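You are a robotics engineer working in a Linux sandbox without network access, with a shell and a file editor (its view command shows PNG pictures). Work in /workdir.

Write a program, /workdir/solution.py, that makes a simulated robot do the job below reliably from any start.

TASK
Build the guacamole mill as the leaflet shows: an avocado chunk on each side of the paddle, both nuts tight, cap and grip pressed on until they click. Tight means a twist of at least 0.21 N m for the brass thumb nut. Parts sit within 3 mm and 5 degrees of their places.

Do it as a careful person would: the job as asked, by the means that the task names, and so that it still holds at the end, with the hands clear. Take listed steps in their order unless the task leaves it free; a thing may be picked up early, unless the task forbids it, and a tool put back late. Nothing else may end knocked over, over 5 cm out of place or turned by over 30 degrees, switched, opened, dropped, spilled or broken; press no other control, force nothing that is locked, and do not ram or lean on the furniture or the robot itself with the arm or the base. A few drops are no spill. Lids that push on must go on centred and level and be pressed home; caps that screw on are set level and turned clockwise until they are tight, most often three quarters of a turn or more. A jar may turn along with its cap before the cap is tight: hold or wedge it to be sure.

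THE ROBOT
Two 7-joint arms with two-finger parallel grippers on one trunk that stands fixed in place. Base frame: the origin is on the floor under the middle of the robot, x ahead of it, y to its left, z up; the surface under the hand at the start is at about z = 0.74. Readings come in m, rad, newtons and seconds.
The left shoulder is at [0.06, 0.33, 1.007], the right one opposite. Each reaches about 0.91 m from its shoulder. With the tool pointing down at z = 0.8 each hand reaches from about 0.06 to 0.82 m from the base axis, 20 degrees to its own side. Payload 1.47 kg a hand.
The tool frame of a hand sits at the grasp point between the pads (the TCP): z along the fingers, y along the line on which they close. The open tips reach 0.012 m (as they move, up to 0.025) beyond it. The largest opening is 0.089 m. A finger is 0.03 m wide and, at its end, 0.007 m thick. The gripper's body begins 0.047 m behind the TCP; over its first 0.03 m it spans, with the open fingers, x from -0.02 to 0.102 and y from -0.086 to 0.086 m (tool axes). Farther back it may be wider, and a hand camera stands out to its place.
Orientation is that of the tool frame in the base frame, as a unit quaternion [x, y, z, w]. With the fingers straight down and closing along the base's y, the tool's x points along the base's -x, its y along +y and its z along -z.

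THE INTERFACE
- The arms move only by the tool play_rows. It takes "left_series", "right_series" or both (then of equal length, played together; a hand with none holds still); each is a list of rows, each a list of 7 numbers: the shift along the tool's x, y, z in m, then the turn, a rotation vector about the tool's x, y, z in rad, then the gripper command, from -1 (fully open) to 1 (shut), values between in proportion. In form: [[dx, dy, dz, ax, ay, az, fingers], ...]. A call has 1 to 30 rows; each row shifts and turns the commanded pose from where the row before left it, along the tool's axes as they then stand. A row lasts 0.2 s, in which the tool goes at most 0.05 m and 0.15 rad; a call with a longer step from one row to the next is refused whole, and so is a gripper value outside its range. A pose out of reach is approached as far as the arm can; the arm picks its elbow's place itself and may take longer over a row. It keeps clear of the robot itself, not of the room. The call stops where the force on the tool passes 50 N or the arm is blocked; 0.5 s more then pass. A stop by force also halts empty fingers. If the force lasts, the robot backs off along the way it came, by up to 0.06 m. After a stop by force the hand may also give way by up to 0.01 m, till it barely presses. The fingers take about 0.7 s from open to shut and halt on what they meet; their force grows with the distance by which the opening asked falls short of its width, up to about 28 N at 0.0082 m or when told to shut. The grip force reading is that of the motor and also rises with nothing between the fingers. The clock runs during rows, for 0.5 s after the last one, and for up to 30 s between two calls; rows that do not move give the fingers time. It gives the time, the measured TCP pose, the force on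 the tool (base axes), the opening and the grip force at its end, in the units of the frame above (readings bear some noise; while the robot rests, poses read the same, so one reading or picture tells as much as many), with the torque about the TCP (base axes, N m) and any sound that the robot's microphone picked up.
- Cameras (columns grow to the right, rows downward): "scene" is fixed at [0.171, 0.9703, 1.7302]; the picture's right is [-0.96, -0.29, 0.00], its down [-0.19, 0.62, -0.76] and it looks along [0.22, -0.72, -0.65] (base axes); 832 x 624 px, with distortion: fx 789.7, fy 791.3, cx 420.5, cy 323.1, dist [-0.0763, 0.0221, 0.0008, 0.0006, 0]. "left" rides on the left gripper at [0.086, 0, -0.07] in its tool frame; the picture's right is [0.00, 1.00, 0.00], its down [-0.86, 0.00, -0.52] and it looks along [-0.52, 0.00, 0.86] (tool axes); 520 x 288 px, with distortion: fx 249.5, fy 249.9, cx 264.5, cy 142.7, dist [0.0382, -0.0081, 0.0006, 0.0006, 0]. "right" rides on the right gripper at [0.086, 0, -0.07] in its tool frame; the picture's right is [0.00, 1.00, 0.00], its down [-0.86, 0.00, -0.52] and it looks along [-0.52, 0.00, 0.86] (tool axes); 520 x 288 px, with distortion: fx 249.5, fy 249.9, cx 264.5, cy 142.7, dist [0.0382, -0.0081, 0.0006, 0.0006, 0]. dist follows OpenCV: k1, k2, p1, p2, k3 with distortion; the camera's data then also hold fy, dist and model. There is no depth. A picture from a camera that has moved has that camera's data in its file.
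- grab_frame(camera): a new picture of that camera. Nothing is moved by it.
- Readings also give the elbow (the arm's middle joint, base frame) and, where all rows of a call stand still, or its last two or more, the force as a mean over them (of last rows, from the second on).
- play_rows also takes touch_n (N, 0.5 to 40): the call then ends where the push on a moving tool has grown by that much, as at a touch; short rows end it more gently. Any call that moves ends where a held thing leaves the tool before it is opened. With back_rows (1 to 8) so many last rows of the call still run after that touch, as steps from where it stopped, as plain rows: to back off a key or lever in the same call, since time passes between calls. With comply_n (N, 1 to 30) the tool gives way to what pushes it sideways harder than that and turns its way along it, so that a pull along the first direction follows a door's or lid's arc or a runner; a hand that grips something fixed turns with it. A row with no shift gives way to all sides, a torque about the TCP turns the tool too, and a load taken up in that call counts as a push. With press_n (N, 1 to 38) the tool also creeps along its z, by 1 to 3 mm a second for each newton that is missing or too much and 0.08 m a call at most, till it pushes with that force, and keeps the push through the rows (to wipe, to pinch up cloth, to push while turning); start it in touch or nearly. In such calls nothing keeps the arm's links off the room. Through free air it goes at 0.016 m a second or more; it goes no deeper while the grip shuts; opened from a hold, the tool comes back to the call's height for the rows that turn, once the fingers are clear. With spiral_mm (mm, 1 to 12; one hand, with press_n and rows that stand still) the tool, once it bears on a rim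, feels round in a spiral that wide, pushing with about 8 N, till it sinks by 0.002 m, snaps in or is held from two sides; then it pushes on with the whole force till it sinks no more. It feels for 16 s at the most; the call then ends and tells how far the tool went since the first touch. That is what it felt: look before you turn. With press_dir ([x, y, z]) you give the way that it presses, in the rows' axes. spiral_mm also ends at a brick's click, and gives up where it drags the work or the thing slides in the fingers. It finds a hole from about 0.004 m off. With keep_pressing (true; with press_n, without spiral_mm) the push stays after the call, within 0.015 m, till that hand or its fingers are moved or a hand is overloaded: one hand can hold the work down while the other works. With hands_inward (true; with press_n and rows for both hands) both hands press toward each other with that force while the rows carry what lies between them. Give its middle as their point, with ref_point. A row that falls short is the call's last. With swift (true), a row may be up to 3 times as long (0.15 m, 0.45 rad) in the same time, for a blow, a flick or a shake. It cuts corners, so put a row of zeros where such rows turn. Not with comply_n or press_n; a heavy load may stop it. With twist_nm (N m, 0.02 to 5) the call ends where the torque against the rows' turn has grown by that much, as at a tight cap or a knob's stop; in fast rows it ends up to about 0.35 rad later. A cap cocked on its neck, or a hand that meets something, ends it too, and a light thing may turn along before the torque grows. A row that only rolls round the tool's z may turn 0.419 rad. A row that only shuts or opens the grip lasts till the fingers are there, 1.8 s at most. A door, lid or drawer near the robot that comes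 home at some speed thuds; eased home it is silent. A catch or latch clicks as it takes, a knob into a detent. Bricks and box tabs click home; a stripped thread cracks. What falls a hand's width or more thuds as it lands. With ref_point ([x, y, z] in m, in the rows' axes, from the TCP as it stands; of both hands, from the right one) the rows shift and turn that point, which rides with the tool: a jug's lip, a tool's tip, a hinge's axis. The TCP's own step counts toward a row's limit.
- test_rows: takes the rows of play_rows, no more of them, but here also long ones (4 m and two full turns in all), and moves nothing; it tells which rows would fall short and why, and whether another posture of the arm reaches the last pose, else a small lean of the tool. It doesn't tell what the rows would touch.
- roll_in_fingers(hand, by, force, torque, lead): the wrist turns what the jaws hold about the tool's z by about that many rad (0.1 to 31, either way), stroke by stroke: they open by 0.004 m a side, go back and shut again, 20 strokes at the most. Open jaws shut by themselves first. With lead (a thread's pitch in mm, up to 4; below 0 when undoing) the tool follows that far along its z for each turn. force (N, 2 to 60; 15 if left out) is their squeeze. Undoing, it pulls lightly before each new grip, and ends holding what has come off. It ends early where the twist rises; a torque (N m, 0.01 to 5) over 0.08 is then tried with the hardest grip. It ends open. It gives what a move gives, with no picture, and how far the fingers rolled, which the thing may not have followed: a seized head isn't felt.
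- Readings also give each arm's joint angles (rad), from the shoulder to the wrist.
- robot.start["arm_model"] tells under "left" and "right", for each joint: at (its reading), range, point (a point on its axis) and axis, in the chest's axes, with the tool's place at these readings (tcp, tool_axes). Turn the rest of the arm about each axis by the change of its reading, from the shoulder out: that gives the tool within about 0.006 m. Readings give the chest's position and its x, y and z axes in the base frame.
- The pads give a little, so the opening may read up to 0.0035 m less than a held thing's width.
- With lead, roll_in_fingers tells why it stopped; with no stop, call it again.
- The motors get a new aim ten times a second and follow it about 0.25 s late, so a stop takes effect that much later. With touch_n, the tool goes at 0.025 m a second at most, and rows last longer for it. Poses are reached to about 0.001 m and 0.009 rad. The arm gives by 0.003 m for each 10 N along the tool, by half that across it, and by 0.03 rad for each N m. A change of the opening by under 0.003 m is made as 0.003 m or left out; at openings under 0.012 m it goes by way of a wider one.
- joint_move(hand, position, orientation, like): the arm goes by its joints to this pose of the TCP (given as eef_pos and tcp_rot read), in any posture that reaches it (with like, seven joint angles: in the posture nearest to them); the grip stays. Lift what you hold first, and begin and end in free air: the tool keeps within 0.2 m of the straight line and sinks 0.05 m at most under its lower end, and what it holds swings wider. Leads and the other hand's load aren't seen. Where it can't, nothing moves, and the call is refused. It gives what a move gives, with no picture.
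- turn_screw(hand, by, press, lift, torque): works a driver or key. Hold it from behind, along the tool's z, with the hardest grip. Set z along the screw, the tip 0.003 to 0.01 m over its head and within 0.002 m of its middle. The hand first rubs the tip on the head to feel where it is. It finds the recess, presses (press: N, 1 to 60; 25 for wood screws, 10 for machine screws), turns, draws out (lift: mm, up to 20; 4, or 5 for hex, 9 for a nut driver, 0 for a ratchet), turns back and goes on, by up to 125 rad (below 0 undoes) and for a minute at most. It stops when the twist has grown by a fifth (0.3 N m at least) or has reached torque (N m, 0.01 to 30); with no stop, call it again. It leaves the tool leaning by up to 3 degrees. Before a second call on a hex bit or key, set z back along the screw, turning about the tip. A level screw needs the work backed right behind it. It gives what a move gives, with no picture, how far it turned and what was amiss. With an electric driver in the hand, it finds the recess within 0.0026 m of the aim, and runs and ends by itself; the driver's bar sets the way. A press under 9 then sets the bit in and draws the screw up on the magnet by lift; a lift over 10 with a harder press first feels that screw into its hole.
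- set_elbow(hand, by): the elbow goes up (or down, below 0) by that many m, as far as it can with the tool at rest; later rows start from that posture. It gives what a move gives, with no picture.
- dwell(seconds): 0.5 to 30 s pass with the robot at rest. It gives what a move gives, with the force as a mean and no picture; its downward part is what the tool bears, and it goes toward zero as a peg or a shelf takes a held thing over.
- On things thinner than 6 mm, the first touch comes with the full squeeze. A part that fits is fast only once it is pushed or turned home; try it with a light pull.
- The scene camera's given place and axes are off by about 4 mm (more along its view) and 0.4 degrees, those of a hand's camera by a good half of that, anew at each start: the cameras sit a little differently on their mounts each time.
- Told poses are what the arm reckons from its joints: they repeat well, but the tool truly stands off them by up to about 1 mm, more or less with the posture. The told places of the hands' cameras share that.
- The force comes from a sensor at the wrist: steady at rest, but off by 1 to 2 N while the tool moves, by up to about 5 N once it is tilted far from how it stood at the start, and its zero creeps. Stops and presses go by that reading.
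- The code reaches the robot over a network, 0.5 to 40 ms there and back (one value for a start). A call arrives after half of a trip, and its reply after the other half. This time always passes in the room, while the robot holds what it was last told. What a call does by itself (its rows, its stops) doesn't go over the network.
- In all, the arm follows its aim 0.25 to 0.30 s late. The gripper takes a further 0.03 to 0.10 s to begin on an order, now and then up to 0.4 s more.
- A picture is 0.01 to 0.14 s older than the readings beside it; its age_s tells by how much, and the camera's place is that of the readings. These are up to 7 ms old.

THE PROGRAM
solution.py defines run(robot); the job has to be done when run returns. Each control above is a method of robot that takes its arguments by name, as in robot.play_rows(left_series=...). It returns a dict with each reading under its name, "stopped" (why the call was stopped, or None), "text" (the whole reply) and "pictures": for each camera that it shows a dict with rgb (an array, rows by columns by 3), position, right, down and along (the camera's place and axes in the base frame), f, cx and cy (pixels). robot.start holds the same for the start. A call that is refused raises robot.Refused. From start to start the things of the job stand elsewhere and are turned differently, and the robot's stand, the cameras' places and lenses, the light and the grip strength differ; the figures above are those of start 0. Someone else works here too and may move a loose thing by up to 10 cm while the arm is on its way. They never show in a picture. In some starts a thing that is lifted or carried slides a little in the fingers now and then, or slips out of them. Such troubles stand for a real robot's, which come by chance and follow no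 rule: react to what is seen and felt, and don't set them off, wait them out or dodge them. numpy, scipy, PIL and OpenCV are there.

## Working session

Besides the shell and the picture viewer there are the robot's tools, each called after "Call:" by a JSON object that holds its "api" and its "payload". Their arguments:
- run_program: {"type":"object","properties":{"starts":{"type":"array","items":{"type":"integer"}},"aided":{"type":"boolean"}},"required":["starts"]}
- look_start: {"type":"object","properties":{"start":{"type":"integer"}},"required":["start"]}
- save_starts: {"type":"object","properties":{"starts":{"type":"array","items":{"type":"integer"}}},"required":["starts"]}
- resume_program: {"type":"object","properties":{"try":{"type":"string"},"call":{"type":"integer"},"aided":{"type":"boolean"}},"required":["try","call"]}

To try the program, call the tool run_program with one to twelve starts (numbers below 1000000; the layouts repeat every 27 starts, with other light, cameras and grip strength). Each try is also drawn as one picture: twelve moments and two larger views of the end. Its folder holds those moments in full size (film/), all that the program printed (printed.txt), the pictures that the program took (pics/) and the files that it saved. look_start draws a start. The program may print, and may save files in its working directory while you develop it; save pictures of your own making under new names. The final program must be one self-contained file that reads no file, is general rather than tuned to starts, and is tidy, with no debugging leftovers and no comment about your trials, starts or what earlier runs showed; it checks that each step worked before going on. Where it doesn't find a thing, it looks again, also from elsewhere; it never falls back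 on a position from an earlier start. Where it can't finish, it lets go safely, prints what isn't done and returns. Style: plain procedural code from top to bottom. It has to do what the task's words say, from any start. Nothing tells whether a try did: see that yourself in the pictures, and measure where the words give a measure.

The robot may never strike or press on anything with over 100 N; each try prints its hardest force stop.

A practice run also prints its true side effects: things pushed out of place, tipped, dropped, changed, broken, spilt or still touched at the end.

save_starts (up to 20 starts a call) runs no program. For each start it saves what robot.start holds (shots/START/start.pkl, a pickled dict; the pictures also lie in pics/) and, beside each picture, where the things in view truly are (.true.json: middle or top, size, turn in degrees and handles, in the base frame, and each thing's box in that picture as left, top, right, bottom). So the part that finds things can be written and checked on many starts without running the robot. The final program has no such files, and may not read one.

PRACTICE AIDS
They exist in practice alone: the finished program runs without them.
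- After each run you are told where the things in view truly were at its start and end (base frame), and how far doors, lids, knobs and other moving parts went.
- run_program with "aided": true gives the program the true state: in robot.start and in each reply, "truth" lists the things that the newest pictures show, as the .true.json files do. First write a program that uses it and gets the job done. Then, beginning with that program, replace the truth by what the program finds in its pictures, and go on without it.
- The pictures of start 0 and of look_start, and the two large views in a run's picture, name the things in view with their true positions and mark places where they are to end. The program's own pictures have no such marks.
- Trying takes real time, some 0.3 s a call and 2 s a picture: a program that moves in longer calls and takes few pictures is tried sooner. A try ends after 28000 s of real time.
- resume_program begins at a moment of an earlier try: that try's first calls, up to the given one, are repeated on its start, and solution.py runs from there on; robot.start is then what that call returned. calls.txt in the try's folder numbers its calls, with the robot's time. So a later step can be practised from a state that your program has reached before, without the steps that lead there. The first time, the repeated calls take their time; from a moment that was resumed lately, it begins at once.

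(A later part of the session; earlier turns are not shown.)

```bash
cd /workdir/dev; wc -l *.py; cat build.sh; cat 10_head.py 20_camera.py 30_arms.py
```

```text
   100 10_head.py
   123 20_camera.py
   155 30_arms.py
   117 40_parts.py
   288 50_seeing.py
   156 60_routes.py
   102 62_survey.py
   106 64_grips.py
   128 66_seats.py
   399 70_steps.py
   153 75_job.py
    29 bench.py
    41 dbg.py
    15 e1.py
    52 e2.py
    16 e3.py
    18 e4.py
    32 e5.py
    80 fingers.py
    16 geo.py
    40 kin.py
    43 lib0.py
    27 lib1.py
    11 mont.py
    12 moved.py
    39 plantest.py
     2 sub.py
    29 t1.py
    21 t2.py
   124 tool.py
  2474 total
#!/bin/bash
# usage: [CK=runs/x/ckNNN.pkl] build.sh [extra files...]   (no extras = final build)
cd /workdir; cat dev/[1-7][0-9]_*.py "$@" > solution.py
if [ $# -gt 0 ]; then python3 - <<P >> solution.py
import base64,zlib
ck="$CK"
print('\nRESUME =', (base64.b64encode(zlib.compress(open(ck,'rb').read())).decode(), int(ck[-7:-4])) if ck else None)
P
else python3 - <<'P'
import re
s=''.join(l for l in open('solution.py') if not re.match(r'\s*(log|peek)\(',l))
open('solution.py','w').write(re.sub(r'\n{4,}','\n\n\n',s))
P
fi
python3 -m py_compile solution.py && wc -l solution.py; python3 -m pyflakes solution.py 2>/dev/null
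"""Builds the guacamole mill in the leaflet's order, by sight and by touch."""

import collections
import functools

import cv2
import numpy as np
from scipy.spatial import ConvexHull, cKDTree
from scipy.spatial.transform import Rotation

MM = 0.001
X, Y, Z = np.eye(3)
HANDS = ('right', 'left')
SHOULDERS = {'right': (0.06, -0.33), 'left': (0.06, 0.33)}
STATE = {}


class Setback(Exception):
    """A step did not go as planned."""


# ---------------------------------------------------------------- geometry

def unit(v):
    return np.asarray(v, float) / max(np.linalg.norm(v), 1e-12)


def turn(vector):
    """Rotation matrix of a rotation vector."""
    return cv2.Rodrigues(np.array(vector, float))[0]


def turn_of(matrix):
    """Rotation vector of a rotation matrix."""
    return Rotation.from_matrix(matrix[:3, :3]).as_rotvec()


def frame(place=(0, 0, 0), axes=None):
    pose = np.eye(4)
    pose[:3, 3] = place
    if axes is not None:
        pose[:3, :3] = axes
    return pose


def inverse(pose):
    return frame(-pose[:3, :3].T @ pose[:3, 3], pose[:3, :3].T)


def apply(pose, points):
    return np.asarray(points, float) @ pose[:3, :3].T + pose[:3, 3]


def shifted(pose, by):
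    return frame(pose[:3, 3] + by, pose[:3, :3])


def swing(start, end):
    """The smallest rotation that takes one direction to another."""
    start, end = unit(start), unit(end)
    axis = np.cross(start, end)
    if np.linalg.norm(axis) < 1e-9:
        axis = np.cross(start, X if abs(start[0]) < 0.9 else Y)
    return turn(unit(axis) * np.arccos(np.clip(start @ end, -1, 1)))


def lean_of(pose):
    """Angle between a thing's own z and the vertical, in degrees."""
    return np.degrees(np.arccos(np.clip(pose[2, 2], -1, 1)))


def heading_of(pose):
    level = swing(pose[:3, 2], Z) @ pose[:3, :3]
    return np.arctan2(level[1, 0], level[0, 0])


def wrap(angle, period=2 * np.pi):
    return (angle + period / 2) % period - period / 2


def circle(radius, z, x=0.0, y=0.0):
    count = int(np.clip(1300 * radius, 16, 72))
    angle = (np.arange(count) + 0.5) * 2 * np.pi / count
    return np.c_[x + radius * np.cos(angle), y + radius * np.sin(angle), np.full(count, float(z))]


def lathe(*profile, x=0.0, y=0.0):
    """Points on a turned shape, from (radius, height) pairs; all in mm."""
    rings = [np.linspace(a, b, int(np.hypot(*np.subtract(a, b)) / 5) + 2) for a, b in zip(profile, profile[1:])]
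    return np.vstack([circle(radius * MM, z * MM, x * MM, y * MM) for radius, z in np.vstack(rings or profile)])


def slab(width, length, low, high, corner=0.0, y=0.0, spacing=5):
    """Points in a plate with rounded corners and its length along y; all in mm."""
    grid = np.meshgrid(*[np.linspace(a, b, int((b - a) / spacing) + 2) for a, b in
                         ((-width / 2, width / 2), (-length / 2, length / 2), (low, high))])
    points = np.stack(grid, -1).reshape(-1, 3)
    beyond = points - np.clip(points, *np.outer([-1, 1], [width / 2 - corner, length / 2 - corner, np.inf]))
    points -= beyond * np.maximum(0, 1 - corner / (np.linalg.norm(beyond, axis=1)[:, None] + 1e-9))
    return (points + Y * y) * MM

# ---------------------------------------------------------------- the hand cameras

CAMERA_DIP = 0.5435
CAMERA_MOUNT = frame([0.086, 0, -0.07], turn(-Y * CAMERA_DIP) @ turn(Z * np.pi / 2))
FULL_OPENING = 0.089
# Straight stretches of the outline of one fully open finger, in the tool's axes.
FINGER_EDGES = MM * np.array([
    [[15.0, -51.6, 11.54], [15.0, -47.6, 11.54]], [[9.0, -44.4, 11.15], [-11.0, -44.4, 11.09]],
    [[-13.88, -44.4, 7.0], [-13.99, -44.4, -12.0]], [[15.0, -52.3, -1.0], [15.0, -52.3, 8.0]],
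    [[15.0, -53.28, -22.0], [15.0, -53.23, -8.0]]])


def tip_reach(opening):
    """How far the finger tips reach beyond the TCP at an opening."""
    return np.sqrt(0.055 ** 2 - (opening / 2 - 0.009) ** 2) - 0.0305


def make_view(picture, opening, mount):
    """A picture freed of its distortion, with the poses of its tool and its camera."""
    lens = np.array([[picture['f'], 0, picture['cx']], [0, picture['fy'], picture['cy']], [0, 0, 1]])
    maps = cv2.initUndistortRectifyMap(lens, np.array(picture['dist'], float), None, lens,
                                       picture['rgb'].shape[1::-1], cv2.CV_32FC1)
    image = cv2.remap(picture['rgb'].astype(np.float32), *maps, cv2.INTER_CUBIC, borderMode=cv2.BORDER_REPLICATE)
    axes = Rotation.from_matrix(np.array([picture['right'], picture['down'], picture['along']]).T).as_matrix()
    tool = frame(picture['position'], axes) @ inverse(CAMERA_MOUNT)
    return {'image': cv2.GaussianBlur(np.maximum(image, 0), (0, 0), 0.7), 'lens': lens, 'tool': tool,
            'eye': tool @ mount, 'opening': opening, 'maps': {}}


def project(view, points):
    local = (np.asarray(points, float) - view['eye'][:3, 3]) @ view['eye'][:3, :3]
    return local[..., :2] / np.maximum(local[..., 2:], 0.01) * np.diag(view['lens'])[:2] + view['lens'][:2, 2]


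def rays(view, pixels):
    flat = (np.asarray(pixels, float) - view['lens'][:2, 2]) / np.diag(view['lens'])[:2]
    return np.concatenate([flat, np.ones_like(flat[..., :1])], -1) @ view['eye'][:3, :3].T


def on_level(view, pixels, z):
    """Where the rays of pixels meet the level plane at height z."""
    way = rays(view, pixels)
    return view['eye'][:3, 3] + way * (z - view['eye'][2, 3]) / np.minimum(way[..., 2:], -1e-6)


def sample(image, pixels):
    pixels = np.asarray(pixels, np.float32)
    return cv2.remap(image, pixels[..., 0], pixels[..., 1], cv2.INTER_LINEAR, borderMode=cv2.BORDER_REPLICATE)


def visible(view, points, margin=1.2 * MM):
    """Which points lie inside the picture and not behind a finger."""
    pixels = project(view, points)
    height, width = view['image'].shape[:2]
    seen = (pixels > 5).all(1) & (pixels < [width - 6, height - 6]).all(1)
    to_tool = inverse(view['tool'])
    eye = apply(to_tool, view['eye'][:3, 3])
    way = apply(to_tool, points) - eye + 1e-9
    for low, high in finger_boxes(view['opening']):
        a, b = (low - margin - eye) / way, (high + margin - eye) / way
        enter, leave = np.minimum(a, b).max(1), np.maximum(a, b).min(1)
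        seen &= (enter > leave) | (enter > 1)
    return seen


def finger_boxes(opening):
    """Both fingers as boxes (low corner, high corner) in the tool's axes."""
    half, tip = opening / 2, tip_reach(opening)
    one = np.array([[[-0.015, half, tip - 0.011], [0.015, half + 0.0075, tip]],
                    [[-0.016, half, tip - 0.045], [0.016, half + 0.0135, tip - 0.011]],
                    [[-0.013, half - 0.001, -0.06], [0.013, half + 0.028, tip - 0.041]]])
    return np.concatenate([one, np.sort(one * [1, -1, 1], axis=1)])


def find_edges(view, pixels, normals, reach, likeness):
    """Along each outward normal: the offset of the edge at which likeness falls, and its strength."""
    steps = np.arange(-reach - 3, reach + 3.01, 0.5)
    line = pixels[:, None] + steps[None, :, None] * normals[:, None]
    colour = sample(view['image'], line)
    slope = np.linalg.norm(colour[:, 3:] - colour[:, :-3], axis=2)
    like = sample(likeness, line)
    fall = np.maximum(like[:, :-7] - like[:, 7:], 0)
    slope, middle = slope[:, 2:-2], steps[:-7] + 1.75
    peak = np.zeros(slope.shape, bool)
    peak[:, 1:-1] = (slope[:, 1:-1] >= slope[:, :-2]) & (slope[:, 1:-1] >= slope[:, 2:])
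    score = peak * fall * np.minimum(slope / 10, 1) * np.exp(-0.5 * (middle / (reach + 1)) ** 2)
    best, row = np.clip(score.argmax(1), 1, slope.shape[1] - 2), np.arange(len(pixels))
    before, at, after = slope[row, best - 1], slope[row, best], slope[row, best + 1]
    fine = np.clip((before - after) / (2 * (before - 2 * at + after) - 1e-6), -0.5, 0.5)
    return middle[best] + 0.5 * fine, score[row, best]


def edge_rows(view, spots, pixels, normals, reach, likeness):
    """For spots on an outline: their place, their edge's offset for a shift along each axis, its offset and strength."""
    slopes = [((project(view, spots + 1e-4 * axis) - pixels) * normals).sum(1) / 1e-4 for axis in np.eye(3)]
    return np.c_[spots, np.transpose(slopes), np.transpose(find_edges(view, pixels, normals, reach, likeness))]


def finger_rows(view, reach):
    """The edge rows of the fully open fingers."""
    ends = apply(view['tool'], np.concatenate([FINGER_EDGES, FINGER_EDGES[:, ::-1] * [1, -1, 1]]))
    spots = np.linspace(ends[:, 0], ends[:, 1], 8).reshape(-1, 3)
    pixels = project(view, spots)
    normals = (project(view, spots + 0.01 * np.tile(ends[:, 1] - ends[:, 0], (8, 1))) - pixels)[:, ::-1] * [1, -1]
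    normals /= np.linalg.norm(normals, axis=1)[:, None]
    return edge_rows(view, spots, pixels, normals, reach, -np.log(view['image'].mean(2) + 10))


def effect_on(rows, centre, axes):
    """How the offsets of edge rows change with a shift along some axes and a turn about them."""
    return np.c_[rows[:, 3:6] @ axes, np.cross(rows[:, :3] - centre, rows[:, 3:6]) @ axes]


def robust_step(change, offsets, weights, spread, so_far, reach):
    """Least squares step that explains the edge offsets, with strays weighed down and a prior."""
    step = np.zeros(len(spread))
    for scale in np.maximum([reach / 2, reach / 4, reach / 8, reach / 8], 0.4):
        weight = weights / (1 + ((offsets - change @ step) / scale) ** 2) ** 1.5 / 0.3 ** 2
        normal = change.T @ (change * weight[:, None]) + np.diag(spread ** -2.0)
        step = np.linalg.solve(normal, change.T @ (weight * offsets) - so_far / spread ** 2)
    return step, offsets - change @ step



# ---------------------------------------------------------------- the arms

def command(name, **arguments):
    """Calls one of the robot's controls and keeps its readings."""
    try:
        reply = getattr(STATE['robot'], name)(**arguments)
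    except STATE['robot'].Refused as refusal:
        raise Setback(f'the robot refused a call: {refusal}') from refusal
    STATE['readings'].update(reply)
    STATE['heard'] += reply.get('heard') or ''
    return reply


def reading(hand, name):
    return np.array(STATE['readings'][f'{hand}_{name}'], float)


def tool_pose(hand):
    return frame(reading(hand, 'eef_pos'), Rotation.from_quat(reading(hand, 'tcp_rot')).as_matrix())


def pointing_down(heading, pitch=0.0):
    """Tool axes with the camera toward a heading; a pitch tips the fingers to the camera's side."""
    return turn(Z * heading) @ np.diag([1.0, -1, -1]) @ turn(Y * pitch)


def arm_frames(hand, angles):
    """For rows of joint angles: the tool's poses, and each joint's point and axis."""
    model = {key: np.array(value, float) for key, value in STATE['robot'].start['arm_model'][hand].items()}
    axes = np.tile(np.eye(3), (len(angles), 1, 1))
    shift = np.tile(np.array(STATE['robot'].start['chest position'], float), (len(angles), 1))
    points, directions = [], []
    for point, axis, change in zip(model['point'], model['axis'], (angles - model['at']).T):
        points.append(axes @ point + shift)
        directions.append(axes @ axis)
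        axes = axes @ Rotation.from_rotvec(np.outer(change, unit(axis))).as_matrix()
        shift = points[-1] - axes @ point
    poses = np.tile(np.eye(4), (len(angles), 1, 1))
    poses[:, :3, :3], poses[:, :3, 3] = axes @ model['tool_axes'].T, axes @ model['tcp'] + shift
    return poses, np.stack(points, 1), np.stack(directions, 1)


def postures(hand, goals, near=None):
    """Joint angles, with the elbow up, for many tool poses, and which of them the arm takes with ease."""
    goals = np.array(goals)
    angles = np.zeros((len(goals), 7)) + ([0, 0, 0, 2, 0, 1.2, 0] if near is None else near)
    if near is None:
        outward = goals[:, :3, 3] - [*SHOULDERS[hand], 0]
        level = goals[:, 2, 2] > -0.1
        angles[level, 4] = 2 * np.sign(np.cross(outward, goals[:, :3, 2])[level, 2]) * (1 if hand == 'right' else -1)
    for count in range(40):
        poses, points, axes = arm_frames(hand, angles)
        twist = Rotation.from_matrix(goals[:, :3, :3] @ poses[:, :3, :3].transpose(0, 2, 1)).as_rotvec()
        miss = np.hstack([goals[:, :3, 3] - poses[:, :3, 3], 0.3 * twist])
        effect = np.concatenate([np.cross(axes, poses[:, None, :3, 3] - points), 0.3 * axes], 2)
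        effect[:, 2] = 0
        if count < 6 and near is None:
            effect[:, 4] = 0
        pull = np.linalg.solve(effect.transpose(0, 2, 1) @ effect + 2e-4 * np.eye(6), miss[..., None])
        step = (effect @ pull)[..., 0]
        angles += step / np.maximum(1, np.abs(step / [0.4, 0.4, 1, 0.4, 0.3, 0.4, 1.5]).max(1))[:, None]
        if count > 6 and np.abs(step).max() < 1e-3:
            break
    if near is None:
        angles[:, 6] = wrap(angles[:, 6])
    low, high = np.array([-2.0, -1.8, -3, 0.12, -2.8, -0.5, -3.25]), np.array([2.0, 1.8, 3, 3.1, 2.8, 2.9, 3.25])
    ease = np.linalg.svd(effect, compute_uv=False)[:, 5]
    good = (np.linalg.norm(miss, axis=1) < MM) & (angles > low).all(1) & (angles < high).all(1)
    return angles, good & (ease > np.where(angles[:, 3] < 0.8, 0.018, 0.028))


def rows_between(start, end, fingers, stride):
    way, spin = end[:3, 3] - start[:3, 3], turn_of(inverse(start) @ end)
    count = int(max(1, np.ceil(np.linalg.norm(way) / stride), np.ceil(np.linalg.norm(spin) / 0.1)))
    return [[*(way / count @ start[:3, :3] @ turn(spin * row / count)).tolist(), *(spin / count).tolist(), fingers]
            for row in range(count)]


def play(hand, rows, **options):
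    """Plays rows; returns why they were stopped, or None."""
    for first in range(0, len(rows), 30):
        stopped = command('play_rows', **{f'{hand}_series': rows[first:first + 30]}, **options)['stopped']
        if stopped:
            return stopped
    return None


def note_aim(hand, goal, stopped):
    """Keeps the commanded pose, from which the next rows count."""
    astray = np.linalg.norm(tool_pose(hand)[:3, 3] - goal[:3, 3]) > 0.01
    STATE['aim'][hand] = tool_pose(hand) if stopped or astray else goal


def move(hand, *goals, stride=0.025, **options):
    """Takes the tool in straight lines through some poses; returns why it was stopped, or None."""
    path = [STATE['aim'][hand], *goals]
    stopped = play(hand, [row for start, end in zip(path, goals)
                          for row in rows_between(start, end, STATE['fingers'][hand], stride)], **options)
    note_aim(hand, goals[-1], stopped)
    return stopped


def go(hand, *goals, stride=0.025):
    """A move through free air."""
    stopped = move(hand, *goals, stride=stride)
    if stopped:
        raise Setback(f'the {hand} hand was {stopped}')


def lift(hand, height, stride=0.015):
    go(hand, shifted(STATE['aim'][hand], Z * height), stride=stride)


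def stand_still(hand, rows=2, **options):
    """Plays rows that do not move the tool, for what the options do."""
    reply = command('play_rows', **{f'{hand}_series': [[0, 0, 0, 0, 0, 0, STATE['fingers'][hand]]] * rows}, **options)
    STATE['aim'][hand] = tool_pose(hand) if options else STATE['aim'][hand]
    return reply


def set_opening(hand, opening):
    fingers = float(np.clip(1 - 2 * opening / FULL_OPENING, -1, 1))
    if fingers != STATE['fingers'][hand]:
        STATE['fingers'][hand] = fingers
        stand_still(hand, 1)


def swing_to(hand, goal, angles):
    """Takes the tool to a pose by the arm's joints, or, where that is refused, by rows along the same way."""
    try:
        stopped = command('joint_move', hand=hand, position=goal[:3, 3].tolist(),
                          orientation=Rotation.from_matrix(goal[:3, :3]).as_quat().tolist(),
                          like=np.clip(angles, -2.95, [3.1] * 6 + [2.95]).tolist())['stopped']
        note_aim(hand, goal, stopped)
    except Setback:
        now = reading(hand, 'joint angles')
        path = arm_frames(hand, np.linspace(now, angles, int(np.abs(angles - now).max() / 0.09) + 2))[0]
        stopped = move(hand, *path[1:-1], goal) or STATE['aim'][hand] is not goal and 'short of its goal'
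    if stopped:
        raise Setback(f'the {hand} hand was {stopped}')


def look(hand):
    picture = command('grab_frame', camera=hand)['pictures'][hand]
    return {**make_view(picture, float(reading(hand, 'width')), STATE['mount'][hand]), 'hand': hand}


def get_ready(robot):
    STATE.update(robot=robot, readings=dict(robot.start), aim={}, fingers={}, mount={}, parts=[], cradles={},
                 held=None, grip=None, heard='')
    for hand in HANDS:
        STATE['aim'][hand], STATE['fingers'][hand] = tool_pose(hand), -1.0
        STATE['mount'][hand] = calibrate([make_view(robot.start['pictures'][hand], FULL_OPENING, CAMERA_MOUNT)])
```

```bash
cd /workdir/dev; cat 40_parts.py 50_seeing.py
```

```text
# ---------------------------------------------------------------- the parts

TABLE_TOP, BOARD_TOP = 0.74, 0.752
ROD_Y, ROD_TOP = 0.092, 0.199
# The bench round the mill, in the axes of its base: the board's corners, the table's near edge and the wall.
BOARD_LOW, BOARD_HIGH = np.array([-0.225, -0.43]), np.array([0.105, 0.43])
TABLE_EDGE, WALL = -0.254, -0.575


def corners(points):
    flat = np.ptp(points[:, 2]) == 0
    return points[ConvexHull(points[:, :2] if flat else points).vertices]


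def edge(colour, points, inward=False, within=None):
    """An outline to be seen in pictures: a colour ends at a convex piece, or inward at a hole, within a rim."""
    return {'colour': colour, 'points': corners(points), 'inward': inward, 'within': within}


def describe(colour, solids, edges=None, body=None, holes=(), turns=24, flips=False, rests=(), count=1):
    """A kind of part, with its origin under its middle and its z up as it sits in the mill.

    Its main colour shows on some convex solids, less some holes. It looks the same in so many turns about z.
    Rests are the leans in degrees and the levels at which it may be found, besides upright on board or table."""
    body = np.vstack(solids) if body is None else np.vstack(body)
    return {'colour': colour, 'solids': [corners(solid) for solid in solids], 'body': body, 'turns': turns,
            'edges': edges or [edge(colour, solid) for solid in solids], 'holes': holes, 'flips': flips,
            'rests': (*rests, (0, BOARD_TOP), (0, TABLE_TOP)), 'count': count, 'height': body[:, 2].max(),
            'middle': (np.vstack(solids).min(0) + np.vstack(solids).max(0)) / 2}


def top_face(points):
    return points[points[:, 2] == points[:, 2].max()]


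def spacer(colour, length):
    tube = lathe((10, 0), (10, length))
    return describe(colour, [tube], [edge(colour, tube), *[edge('dark', lathe((4.6, z))) for z in (0, length)]],
                    flips=True, rests=LYING, count=2)


LYING, UPTURNED = [(90, BOARD_TOP), (90, TABLE_TOP)], [(180, BOARD_TOP), (180, TABLE_TOP)]
TIPPED, CRADLED = [(11, TABLE_TOP)], [(0, BOARD_TOP + 9 * MM)]
BASE, RODS = slab(150, 230, 0, 22, corner=3, spacing=9), [lathe((4, 22), (4, 199), y=y) for y in (-92, 92)]
LEAFLET = apply(frame(axes=turn(Y * 0.63)), slab(2, 420, 0, 325, spacing=12))
BOWL = lathe((30, 0), (30, 4), (37, 7), (48, 14), (55, 22), (60, 35), (62.5, 56))
DECK, DECK_HOLE = slab(144, 224, 0, 12, corner=12), lathe((55, 0), (55, 12))
HOPPER, HOPPER_RIM = lathe((53.5, 0), (53.5, 18), (61, 18), (61, 21), (55, 21), (64, 66)), lathe((61.5, 66))
SIEVE, SIEVE_HUB = lathe((50, 0), (50, 3), (0.1, 3)), lathe((11, 3), (11, 19))
BLADES = [slab(3, 94, 0.5, 27.5), lathe((11, 16), (11, 28))]
SHAFT = [lathe((5, 28), (5, 106)), lathe((4, 106), (4, 118)), lathe((2.4, 118), (2.4, 128))]
CHUNK = MM * np.array([[share * np.cos(a) - 14.5, y, share * np.sin(a)] for y in np.linspace(-21, 21, 8)
                       for share in (0, 15, 29 * np.sqrt(1 - ((y - 7) / 50) ** 2)) for a in np.linspace(0, 1.57, 9)])
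BRIDGE = slab(30, 220, 0, 14, corner=8, spacing=3)
CRANK, CRANK_PIN = slab(24, 88, 0, 12, corner=8, y=-31, spacing=3), lathe((4, 12), (4, 32), y=-62)
KEYHOLE = top_face(slab(6.2, 8.2, 0, 12))
NUT_HEAD, NUT_COLLAR = lathe((14.7, 5), (14.7, 14)), lathe((8, 0), (8, 5))
KINDS = {
    'base': describe('red', [BASE], [edge('red', slab(150, 230, 1.5, 20, 3)), edge('brass', lathe((40, 24.4))),
                                     *[edge('steel', rod) for rod in RODS]], [BASE, *RODS], turns=2),
    'leaflet': describe('paper', [LEAFLET], turns=1),
    'bowl': describe('blue', [BOWL], body=[BOWL, BOWL * [0.95, 0.95, 1]], rests=TIPPED),
    'deck': describe('red', [DECK], [edge('lit red', slab(144, 224, 10.4, 10.4, 12)), edge('lit red', top_face(DECK_HOLE), True),
                                     *[edge('lit red', lathe((4.7, 12), y=y), True) for y in (-92, 92)]],
                     [DECK[np.hypot(DECK[:, 0], DECK[:, 1]) > 55 * MM], DECK_HOLE], [DECK_HOLE],
                     turns=2, rests=CRADLED),
    'hopper': describe('grey', [lathe((65.5, 66))],
                       [edge('grey', lathe((64, 66))), edge('grey', HOPPER_RIM, True),
                        edge('grey', lathe((51, 3)), within=HOPPER_RIM), edge('grey', lathe((45, 3)), True, HOPPER_RIM)],
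                       [HOPPER, lathe((45, 3), (51, 3), (51, 18), (61.5, 66))], [lathe((60, 66))], rests=TIPPED),
    'sieve': describe('grey', [SIEVE], [edge('grey', SIEVE), edge('brass', SIEVE_HUB), edge('dark', lathe((4.6, 19)))],
                      [SIEVE, SIEVE_HUB], rests=TIPPED),
    'paddle': describe('green', BLADES, [*[edge('green', p) for p in BLADES], *[edge('steel', p) for p in SHAFT]],
                       BLADES + SHAFT, turns=2),
    'bridge': describe('red', [BRIDGE], [edge('lit red', slab(30, 220, 12.4, 12.4, 8)), edge('lit red', lathe((5.5, 14)), True),
                                         *[edge('lit red', lathe((4.7, 14), y=y), True) for y in (-92, 92)]],
                       turns=2, rests=CRADLED),
    'crank': describe('black', [CRANK], [edge('black', CRANK), edge('lit black', top_face(CRANK)),
                                         edge('dark', KEYHOLE), edge('light', CRANK_PIN)],
                      [CRANK, CRANK_PIN], turns=1, rests=CRADLED),
    'long spacer': spacer('black', 75),
    'short spacer': spacer('green', 60),
    'chunk': describe('avocado', [CHUNK], [edge('yellow', CHUNK)], turns=1, count=2),
    'nut': describe('brass', [NUT_HEAD, NUT_COLLAR],
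                    [edge('brass', NUT_HEAD), edge('brass', NUT_COLLAR), *[edge('dark', lathe((4.6, z))) for z in (0, 14)]],
                    rests=[*LYING, *UPTURNED, (30, TABLE_TOP), (55, TABLE_TOP)], count=2),
    'grip': describe('green', [lathe((9, 0), (11.7, 6), (13, 20), (13, 29), (8, 35))], rests=LYING),
    'cap': describe('brass', [lathe((9.4, 0), (9.4, 13), (5.5, 18))], rests=LYING),
    # Not parts, but the spots on sieve, paddle and crank by which these are measured where they have to fit.
    'hub': describe('brass', [SIEVE_HUB], [edge('brass', SIEVE_HUB), edge('dark', lathe((4.6, 19)))], count=0),
    'shaft': describe('grey', [lathe((5, 106))], count=0),
    'keyhole': describe('dark', [KEYHOLE], count=0),
}


def off_board(points):
    """How far some points lie beyond the board's edge; before the mill is found, all count as on the board."""
    if 'bench' not in STATE:
        return np.full(np.shape(points)[:-1], -1.0)
    local = apply(inverse(STATE['bench']), points)[..., :2]
    return np.maximum(BOARD_LOW - local, local - BOARD_HIGH).max(-1)


def ground(points):
    """Height of the board or the table under some points."""
    return np.where(off_board(points) < 0, BOARD_TOP, TABLE_TOP)


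def middle_of(part):
    return apply(part['pose'], KINDS[part['kind']]['middle'])


def body_of(part):
    return apply(part['pose'], KINDS[part['kind']]['body'])



# ---------------------------------------------------------------- seeing the parts

def ramp(value, start, end):
    return np.clip((value - start) / (end - start), 0, 1)


def likeness(view, colour):
    """For each pixel, how much it looks like a colour, judged against the wood in the same picture."""
    if not view['maps']:
        logs = np.log(cv2.GaussianBlur(view['image'], (0, 0), 0.6) + 6)
        shades = np.stack([logs.mean(2), logs[..., 0] - logs[..., 1], logs[..., 1] - logs[..., 2]])
        wood = (np.abs(shades[1] - 0.24) < 0.12) & (np.abs(shades[2] - 0.5) < 0.2) & (shades[0] > np.median(shades[0]))
        usual = np.median(shades[:, wood], 1) if wood.mean() > 0.03 else [np.percentile(shades[0], 80), 0.23, 0.47]
        light, red, yellow = shades - np.float32(usual)[:, None, None]
        ripe = ramp(yellow + red + 0.7 * light, -0.1, 0.1)
        view['maps'] = {
            'red': ramp(red - 0.6 * yellow, 0.06, 0.2) * ramp(red, -0.04, 0.05) * ramp(light, -1.9, -1.4),
            'green': ramp(red, -0.03, -0.12) * ramp(yellow - 2 * red, 0.15, 0.35) * (1 - ripe),
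            'avocado': ramp(red, 0.04, -0.08) * ramp(yellow, 0.15, 0.4) * ripe,
            'brass': ramp(yellow, 0.17, 0.45) * ramp(red, -0.14, -0.04),
            'blue': ramp(yellow + red, -0.45, -0.85),
            'black': ramp(light + 2 * np.minimum(yellow + red, 0), -0.7, -1.15) * ramp(yellow + red, 0.22, 0.05)
            * ramp(yellow + red, -0.95, -0.7) * ramp(red, -0.36, -0.26),
            'grey': ramp(yellow + red, -0.1, -0.3) * ramp(yellow + red, -0.95, -0.7) * ramp(light, -0.9, -0.5),
            'paper': ramp(yellow + red, -0.1, -0.25) * ramp(light, -1.0, -0.6),
            'steel': ramp(yellow + red + 0.15 * light, 0.0, -0.25),
            'yellow': ramp(yellow, 0.17, 0.5), 'light': ramp(light, -1.0, 0.3), 'dark': ramp(light, -0.7, -2.4)}
        view['maps']['lit red'] = view['maps']['red'] * ramp(light, -1.4, -0.3)
        view['maps']['lit black'] = view['maps']['black'] * ramp(light, -1.8, -0.7)
    return view['maps'][colour]


def outline(view, points):
    """Spots along the outline of a convex piece, their pixels and outward normals, and the outline itself."""
    pixels = project(view, points)
    ring = cv2.convexHull(pixels.astype(np.float32), returnPoints=False)[:, 0]
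    edges = pixels[np.roll(ring, -1)] - pixels[ring]
    lengths = np.linalg.norm(edges, axis=1) + 1e-9
    ends = np.cumsum(lengths)
    marks = np.linspace(0, ends[-1], int(np.clip(ends[-1] / 3, 8, 200)), endpoint=False)
    edge = np.searchsorted(ends, marks, 'right')
    back = ((ends[edge] - marks) / lengths[edge])[:, None]
    spots = points[ring[edge]] * back + points[np.roll(ring, -1)[edge]] * (1 - back)
    normals = edges[edge, ::-1] * [1, -1] / lengths[edge, None]
    return spots, project(view, spots), normals, pixels[ring].astype(np.float32)


def depth_in(ring, pixels):
    """How far some pixels lie inside a convex outline."""
    normals = (np.roll(ring, -1, 0) - ring)[:, ::-1] * [1, -1]
    normals /= np.linalg.norm(normals, axis=1)[:, None] + 1e-9
    return ((ring * normals).sum(1) - pixels @ normals.T).min(1)


def contours(view, kind, pose):
    """The visible stretches of a part's edges: (colour, spots, pixels, normals away from the colour) for each."""
    edges = KINDS[kind]['edges']
    lines = [outline(view, apply(pose, piece['points'])) for piece in edges]
    found = []
    for piece, (spots, pixels, normals, _) in zip(edges, lines):
        seen = visible(view, spots)
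        for ring in view.get('hidden', ()):
            seen &= depth_in(ring, pixels) < -2
        if np.ptp(piece['points'][:, 2]) == 0:
            seen &= unit(view['eye'][:3, 3] - spots[0]) @ pose[:3, 2] * (1 if piece['points'][0, 2] else -1) > 0.3
        if piece['within'] is not None:
            seen &= depth_in(outline(view, apply(pose, piece['within']))[3], pixels) > 2
        for other, line in zip(edges, lines):
            if other is not piece and other['colour'] == piece['colour'] and np.ptp(other['points'][:, 2]) > 0:
                seen &= piece['inward'] | (depth_in(line[3], pixels) < -1)
        if seen.any():
            found.append((piece['colour'], spots[seen], pixels[seen], normals[seen] * (-1 if piece['inward'] else 1)))
    return found


def nudged(pose, centre, axes, change):
    """A pose shifted and turned about a centre, along the given axes."""
    spin = turn(axes @ change[3:6])
    return frame(centre + spin @ (pose[:3, 3] - centre) + axes @ change[:3], spin @ pose[:3, :3])


def part_rows(view, kind, pose, reach):
    """The edge rows of a part, each with a last entry that is 0 on shiny steel and 1 on plain colours."""
    rows = [np.c_[edge_rows(view, *line, reach, likeness(view, colour)), np.full(len(line[0]), colour != 'steel')]
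            for colour, *line in contours(view, kind, pose)]
    rows = np.vstack(rows or [np.zeros((0, 9))])
    rows[:, 7] = ramp(rows[:, 7], 0.05, 0.4)
    return rows


def fit(kind, pose, views, shift, tip, axes=np.eye(3), centre=None, reaches=(8, 4, 2)):
    """Lays a part's outline on the edges in some pictures, with the doubt about its place (mm) and turn (degrees).

    Returns the pose, and the share of its visible outline that lies on edges of its colour."""
    spread = np.r_[np.multiply(shift, MM), np.radians(tip), 0.4] + 1e-6
    centre = apply(pose, KINDS[kind]['middle']) if centre is None else centre
    change, share = np.zeros(7), 0.0
    for reach in reaches:
        now = nudged(pose, centre, axes, change)
        rows = np.vstack([part_rows(view, kind, now, reach) for view in views])
        offsets, strength, plain = rows[:, 6:].T
        if plain.sum() < 8:
            return now, 0.0
        effect = np.c_[effect_on(rows, centre + axes @ change[:3], axes), np.ones(len(rows))]
        weights = strength * (0.3 + 0.7 * plain) * min(0.25, 30 / len(rows))
        step, misses = robust_step(effect, offsets - change[6], weights, spread, change, reach)
        change += step
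        share = np.average(strength * (np.abs(misses) < 1.5), weights=plain)
    return nudged(pose, centre, axes, change), share


def calibrate(views, parts=()):
    """The camera's true mount on the tool, from where the open fingers and some level parts show in its pictures."""
    spread = np.r_[1.1 * MM, 1.1 * MM, 2.5 * MM, [0.0035] * 3, 0.3, np.tile([0.004, 0.004, 0.03, 0.4], len(parts))]
    error = np.zeros(len(spread))
    for reach in (14, 8, 4, 3, 3):
        effects, offsets, weights = [], [], []
        for view in views:
            view['eye'] = view['tool'] @ CAMERA_MOUNT @ frame(error[:3], turn(error[3:6]))
            found = [(finger_rows(view, reach), 6, None)]
            for index, part in enumerate(parts if reach < 5 else ()):
                x, y, spin = error[7 + 4 * index:10 + 4 * index]
                pose = nudged(part['pose'], middle_of(part), np.eye(3), np.array([x, y, 0, 0, 0, spin]))
                found.append((part_rows(view, part['kind'], pose, reach), 10 + 4 * index, middle_of(part)))
            for rows, column, centre in found:
                effect = np.zeros((len(rows), len(error)))
                effect[:, :6], effect[:, column] = -effect_on(rows, view['eye'][:3, 3], view['eye'][:3, :3]), 1
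                if centre is not None:
                    effect[:, column - 3:column] = effect_on(rows, centre, np.eye(3))[:, [0, 1, 5]]
                effects.append(effect)
                offsets.append(rows[:, 6] - error[column])
                weights.append((rows[:, 7] > 0.2) / len(views) if centre is None else 0.04 * rows[:, 7] * rows[:, 8])
        error += robust_step(np.vstack(effects), np.hstack(offsets), np.hstack(weights), spread, error, reach)[0]
    return CAMERA_MOUNT @ frame(error[:3], turn(error[3:6]))





def clear_pixels(view):
    """The pixels that look at the table top and not at a finger, the mill or the leaflet."""
    if 'clear' not in view:
        height, width = view['image'].shape[:2]
        mask = np.zeros((height, width), np.uint8)
        mask[4:-4, 4:-4] = 1
        if 'bench' in STATE:
            spots = on_level(view, np.stack(np.meshgrid(np.arange(width), np.arange(height)), -1), TABLE_TOP)
            local = apply(inverse(STATE['bench']), spots)
            mask &= (local[..., 0] > TABLE_EDGE + 3 * MM) & (local[..., 1] > WALL + 10 * MM)
        for low, high in finger_boxes(view['opening']):
            box = np.stack(np.meshgrid(*np.transpose([low - 1.5 * MM, high + 1.5 * MM])), -1).reshape(-1, 3)
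            cv2.fillConvexPoly(mask, cv2.convexHull(project(view, apply(view['tool'], box)).astype(np.int32)), 0)
        for part in STATE['parts']:
            if part['placed']:
                for solid in KINDS[part['kind']]['solids'] if part['kind'] == 'base' else [KINDS[part['kind']]['body']]:
                    cv2.fillConvexPoly(mask, cv2.convexHull(np.int32(project(view, apply(part['pose'], solid)))), 0)
        view['clear'] = mask.astype(np.float32)
    return view['clear']


def silhouette(kind, to_pixels, size):
    """A part's main colour as a mask, and a band beside it."""
    shape = np.zeros(size, np.uint8)
    for value, pieces in ((1, KINDS[kind]['solids']), (0, KINDS[kind]['holes'])):
        for piece in pieces:
            cv2.fillConvexPoly(shape, cv2.convexHull(np.int32(to_pixels(piece) * 16)), value, shift=4)
    return shape, cv2.dilate(shape, np.ones((13, 13))) - cv2.dilate(shape, np.ones((3, 3)))


def cover(kind, pose, views):
    """How well a part's shape covers a patch of its colour and no more, from 0 to 1."""
    scores, weights = [0.0], [0.1]
    for view in views:
        points = apply(pose, np.vstack(KINDS[kind]['solids']))
        pixels = project(view, points)
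        low, high = np.int32(np.maximum([pixels.min(0) - 8, pixels.max(0) + 9], 0))
        window = np.s_[low[1]:high[1], low[0]:high[0]]
        clear, like = clear_pixels(view)[window], likeness(view, KINDS[kind]['colour'])[window]
        if clear.any():
            inside, beside = silhouette(kind, lambda piece: project(view, apply(pose, piece)) - low, clear.shape) * clear
            scores.append((like * inside).sum() / (inside.sum() + 1) - 1.5 * (like * beside).sum() / (beside.sum() + 1))
            weights.append(sample(clear_pixels(view), pixels[None]).mean() ** 2)
    return np.average(scores, weights=weights)


def resting(kind, middle, heading, lean, level):
    """The pose of a part with its middle over a spot and its lowest point on a level."""
    axes = turn(Z * heading) @ turn(Y * np.radians(lean))
    pose = frame(middle - axes @ KINDS[kind]['middle'], axes)
    return shifted(pose, Z * (level - apply(pose, KINDS[kind]['body'])[:, 2].min()))


def is_tipped(pose):
    return 4 < lean_of(pose) < 80


def can_rest(kind, pose):
    """Whether a part could stay so: on the board, on the table, or tipped over the board's edge."""
    points = apply(pose, KINDS[kind]['body'])
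    beyond, height = off_board(points), points[:, 2] - BOARD_TOP
    if height.min() > -4 * MM:
        return off_board(apply(pose, KINDS[kind]['middle'])) < 5 * MM
    return beyond[height < -3 * MM].min() > -5 * MM and (not is_tipped(pose) or np.hypot(beyond, height).min() < 6 * MM)


def mosaic(views, colour, z):
    """A colour's likeness on a level plane, as the mean over some pictures, and the spots of its cells."""
    spots = np.stack(np.meshgrid(np.arange(0.12, 0.92, 0.002), np.arange(-0.76, 0.6, 0.002), [z]), -1)[:, :, 0]
    total, weight = 0, 1e-3
    for view in views:
        pixels = project(view, spots)
        clear = sample(clear_pixels(view), pixels)
        total, weight = total + clear * sample(likeness(view, colour), pixels), weight + clear
    return np.float32(total / weight), spots


def seeds(kind, views, lean):
    """The spots and headings at which the shape of a kind of part, seen from above, matches its colour."""
    poses = [resting(kind, np.zeros(3), heading, lean, BOARD_TOP - 4 * MM)
             for heading in np.arange(0, np.pi, np.pi / 12 if lean or KINDS[kind]['turns'] < 3 else np.pi)]
    like, spots = mosaic(views, KINDS[kind]['colour'], apply(poses[0], KINDS[kind]['middle'])[2])
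    half = int(np.ptp(np.vstack(KINDS[kind]['solids']), axis=0).max() / 0.003) + 8
    matches = []
    for pose in poses:
        inside, beside = silhouette(kind, lambda piece: apply(pose, piece)[:, :2] / 0.002 + half, (2 * half + 1,) * 2)
        kernel = np.float32(inside / inside.sum() - 0.8 * beside / beside.sum())
        matches.append(cv2.filter2D(like, -1, kernel, borderType=cv2.BORDER_CONSTANT))
    best = cv2.GaussianBlur(np.max(matches, 0), (0, 0), 1)
    peaks = np.argwhere((best == cv2.dilate(best, np.ones((13, 13)))) & (best > max(0.15, 0.35 * best.max())))
    return [(spots[row, column], np.argmax([match[row, column] for match in matches]) * np.pi / 12)
            for row, column in sorted(peaks, key=lambda peak: -best[tuple(peak)])[:8]]


def settle(kind, pose, views, shift=8, reaches=(8, 4, 2)):
    """Fits a part that rests on the bench; returns its pose and how well it shows."""
    axes = turn(Z * np.arctan2(pose[1, 2], pose[0, 2]))
    points = apply(pose, KINDS[kind]['body'])
    if is_tipped(pose):
        pose, share = fit(kind, pose, views, (shift, shift, 0.3), (3, 10, 15), axes, points[points[:, 2].argmin()], reaches)
    elif lean_of(pose) > 45:
        pose, share = fit(kind, pose, views, (shift, shift, 0.4), (0.1, 1, 15), axes, None, reaches)
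    else:
        pose, share = fit(kind, pose, views, (shift, shift, 0.3), (0.1, 0.1, 10), axes, None, reaches)
    return pose, (share + cover(kind, pose, views)) / 2 - 0.04 * (is_tipped(pose) or lean_of(pose) > 100)


def sightings(kind, views):
    """Where a kind of part seems to be in some pictures, as new parts."""
    found = []
    for lying in {lean == 90 for lean, _ in KINDS[kind]['rests']}:
        for spot, angle in seeds(kind, views, 90 * lying):
            for lean, level in [rest for rest in KINDS[kind]['rests'] if (rest[0] == 90) == lying]:
                count = 8 if lean % 180 else 1 if KINDS[kind]['turns'] > 2 else 4
                poses = [resting(kind, spot, angle + 2 * np.pi * k / count, lean, level) for k in range(count)]
                scores = [cover(kind, pose, views) if can_rest(kind, pose) else 0 for pose in poses]
                for index in np.argsort(scores)[-2:]:
                    if scores[index] > 0.05:
                        pose, score = settle(kind, poses[index], views)
                        if score > 0.4 and can_rest(kind, pose):
                            found.append({'kind': kind, 'pose': pose, 'score': score, 'placed': False})
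    return found


def overlap(part, other):
    apart = np.linalg.norm(middle_of(other) - middle_of(part))
    return apart < 0.017 or apart < 0.15 and min(np.linalg.norm(body_of(one) - middle_of(two), axis=1).min()
                                                 for one, two in ((part, other), (other, part))) < 0.008


def sort_out(found, known):
    """Of some sightings, the best set in which none overlaps another or a known part and no kind is too many."""
    found = sorted([part for part in found if not any(overlap(part, other) for other in known)], key=lambda part: -part['score'])
    kinds, clash = [part['kind'] for part in found], functools.cache(lambda a, b: overlap(found[a], found[b]))

    def greedy(order):
        taken = []
        for index in order:
            room = KINDS[kinds[index]]['count'] - sum(other['kind'] == kinds[index] for other in known)
            if sum(kinds[other] == kinds[index] for other in taken) < room and not any(clash(index, other) for other in taken):
                taken.append(index)
        return taken

    best = greedy(range(len(found)))
    for first in sorted(kinds.index(kind) for kind in set(kinds)):
        best = max(best, greedy([first, *best, *range(len(found))]), key=lambda taken: sum(found[k]['score'] - 0.3 for k in taken))
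    return [found[index] for index in best]
```

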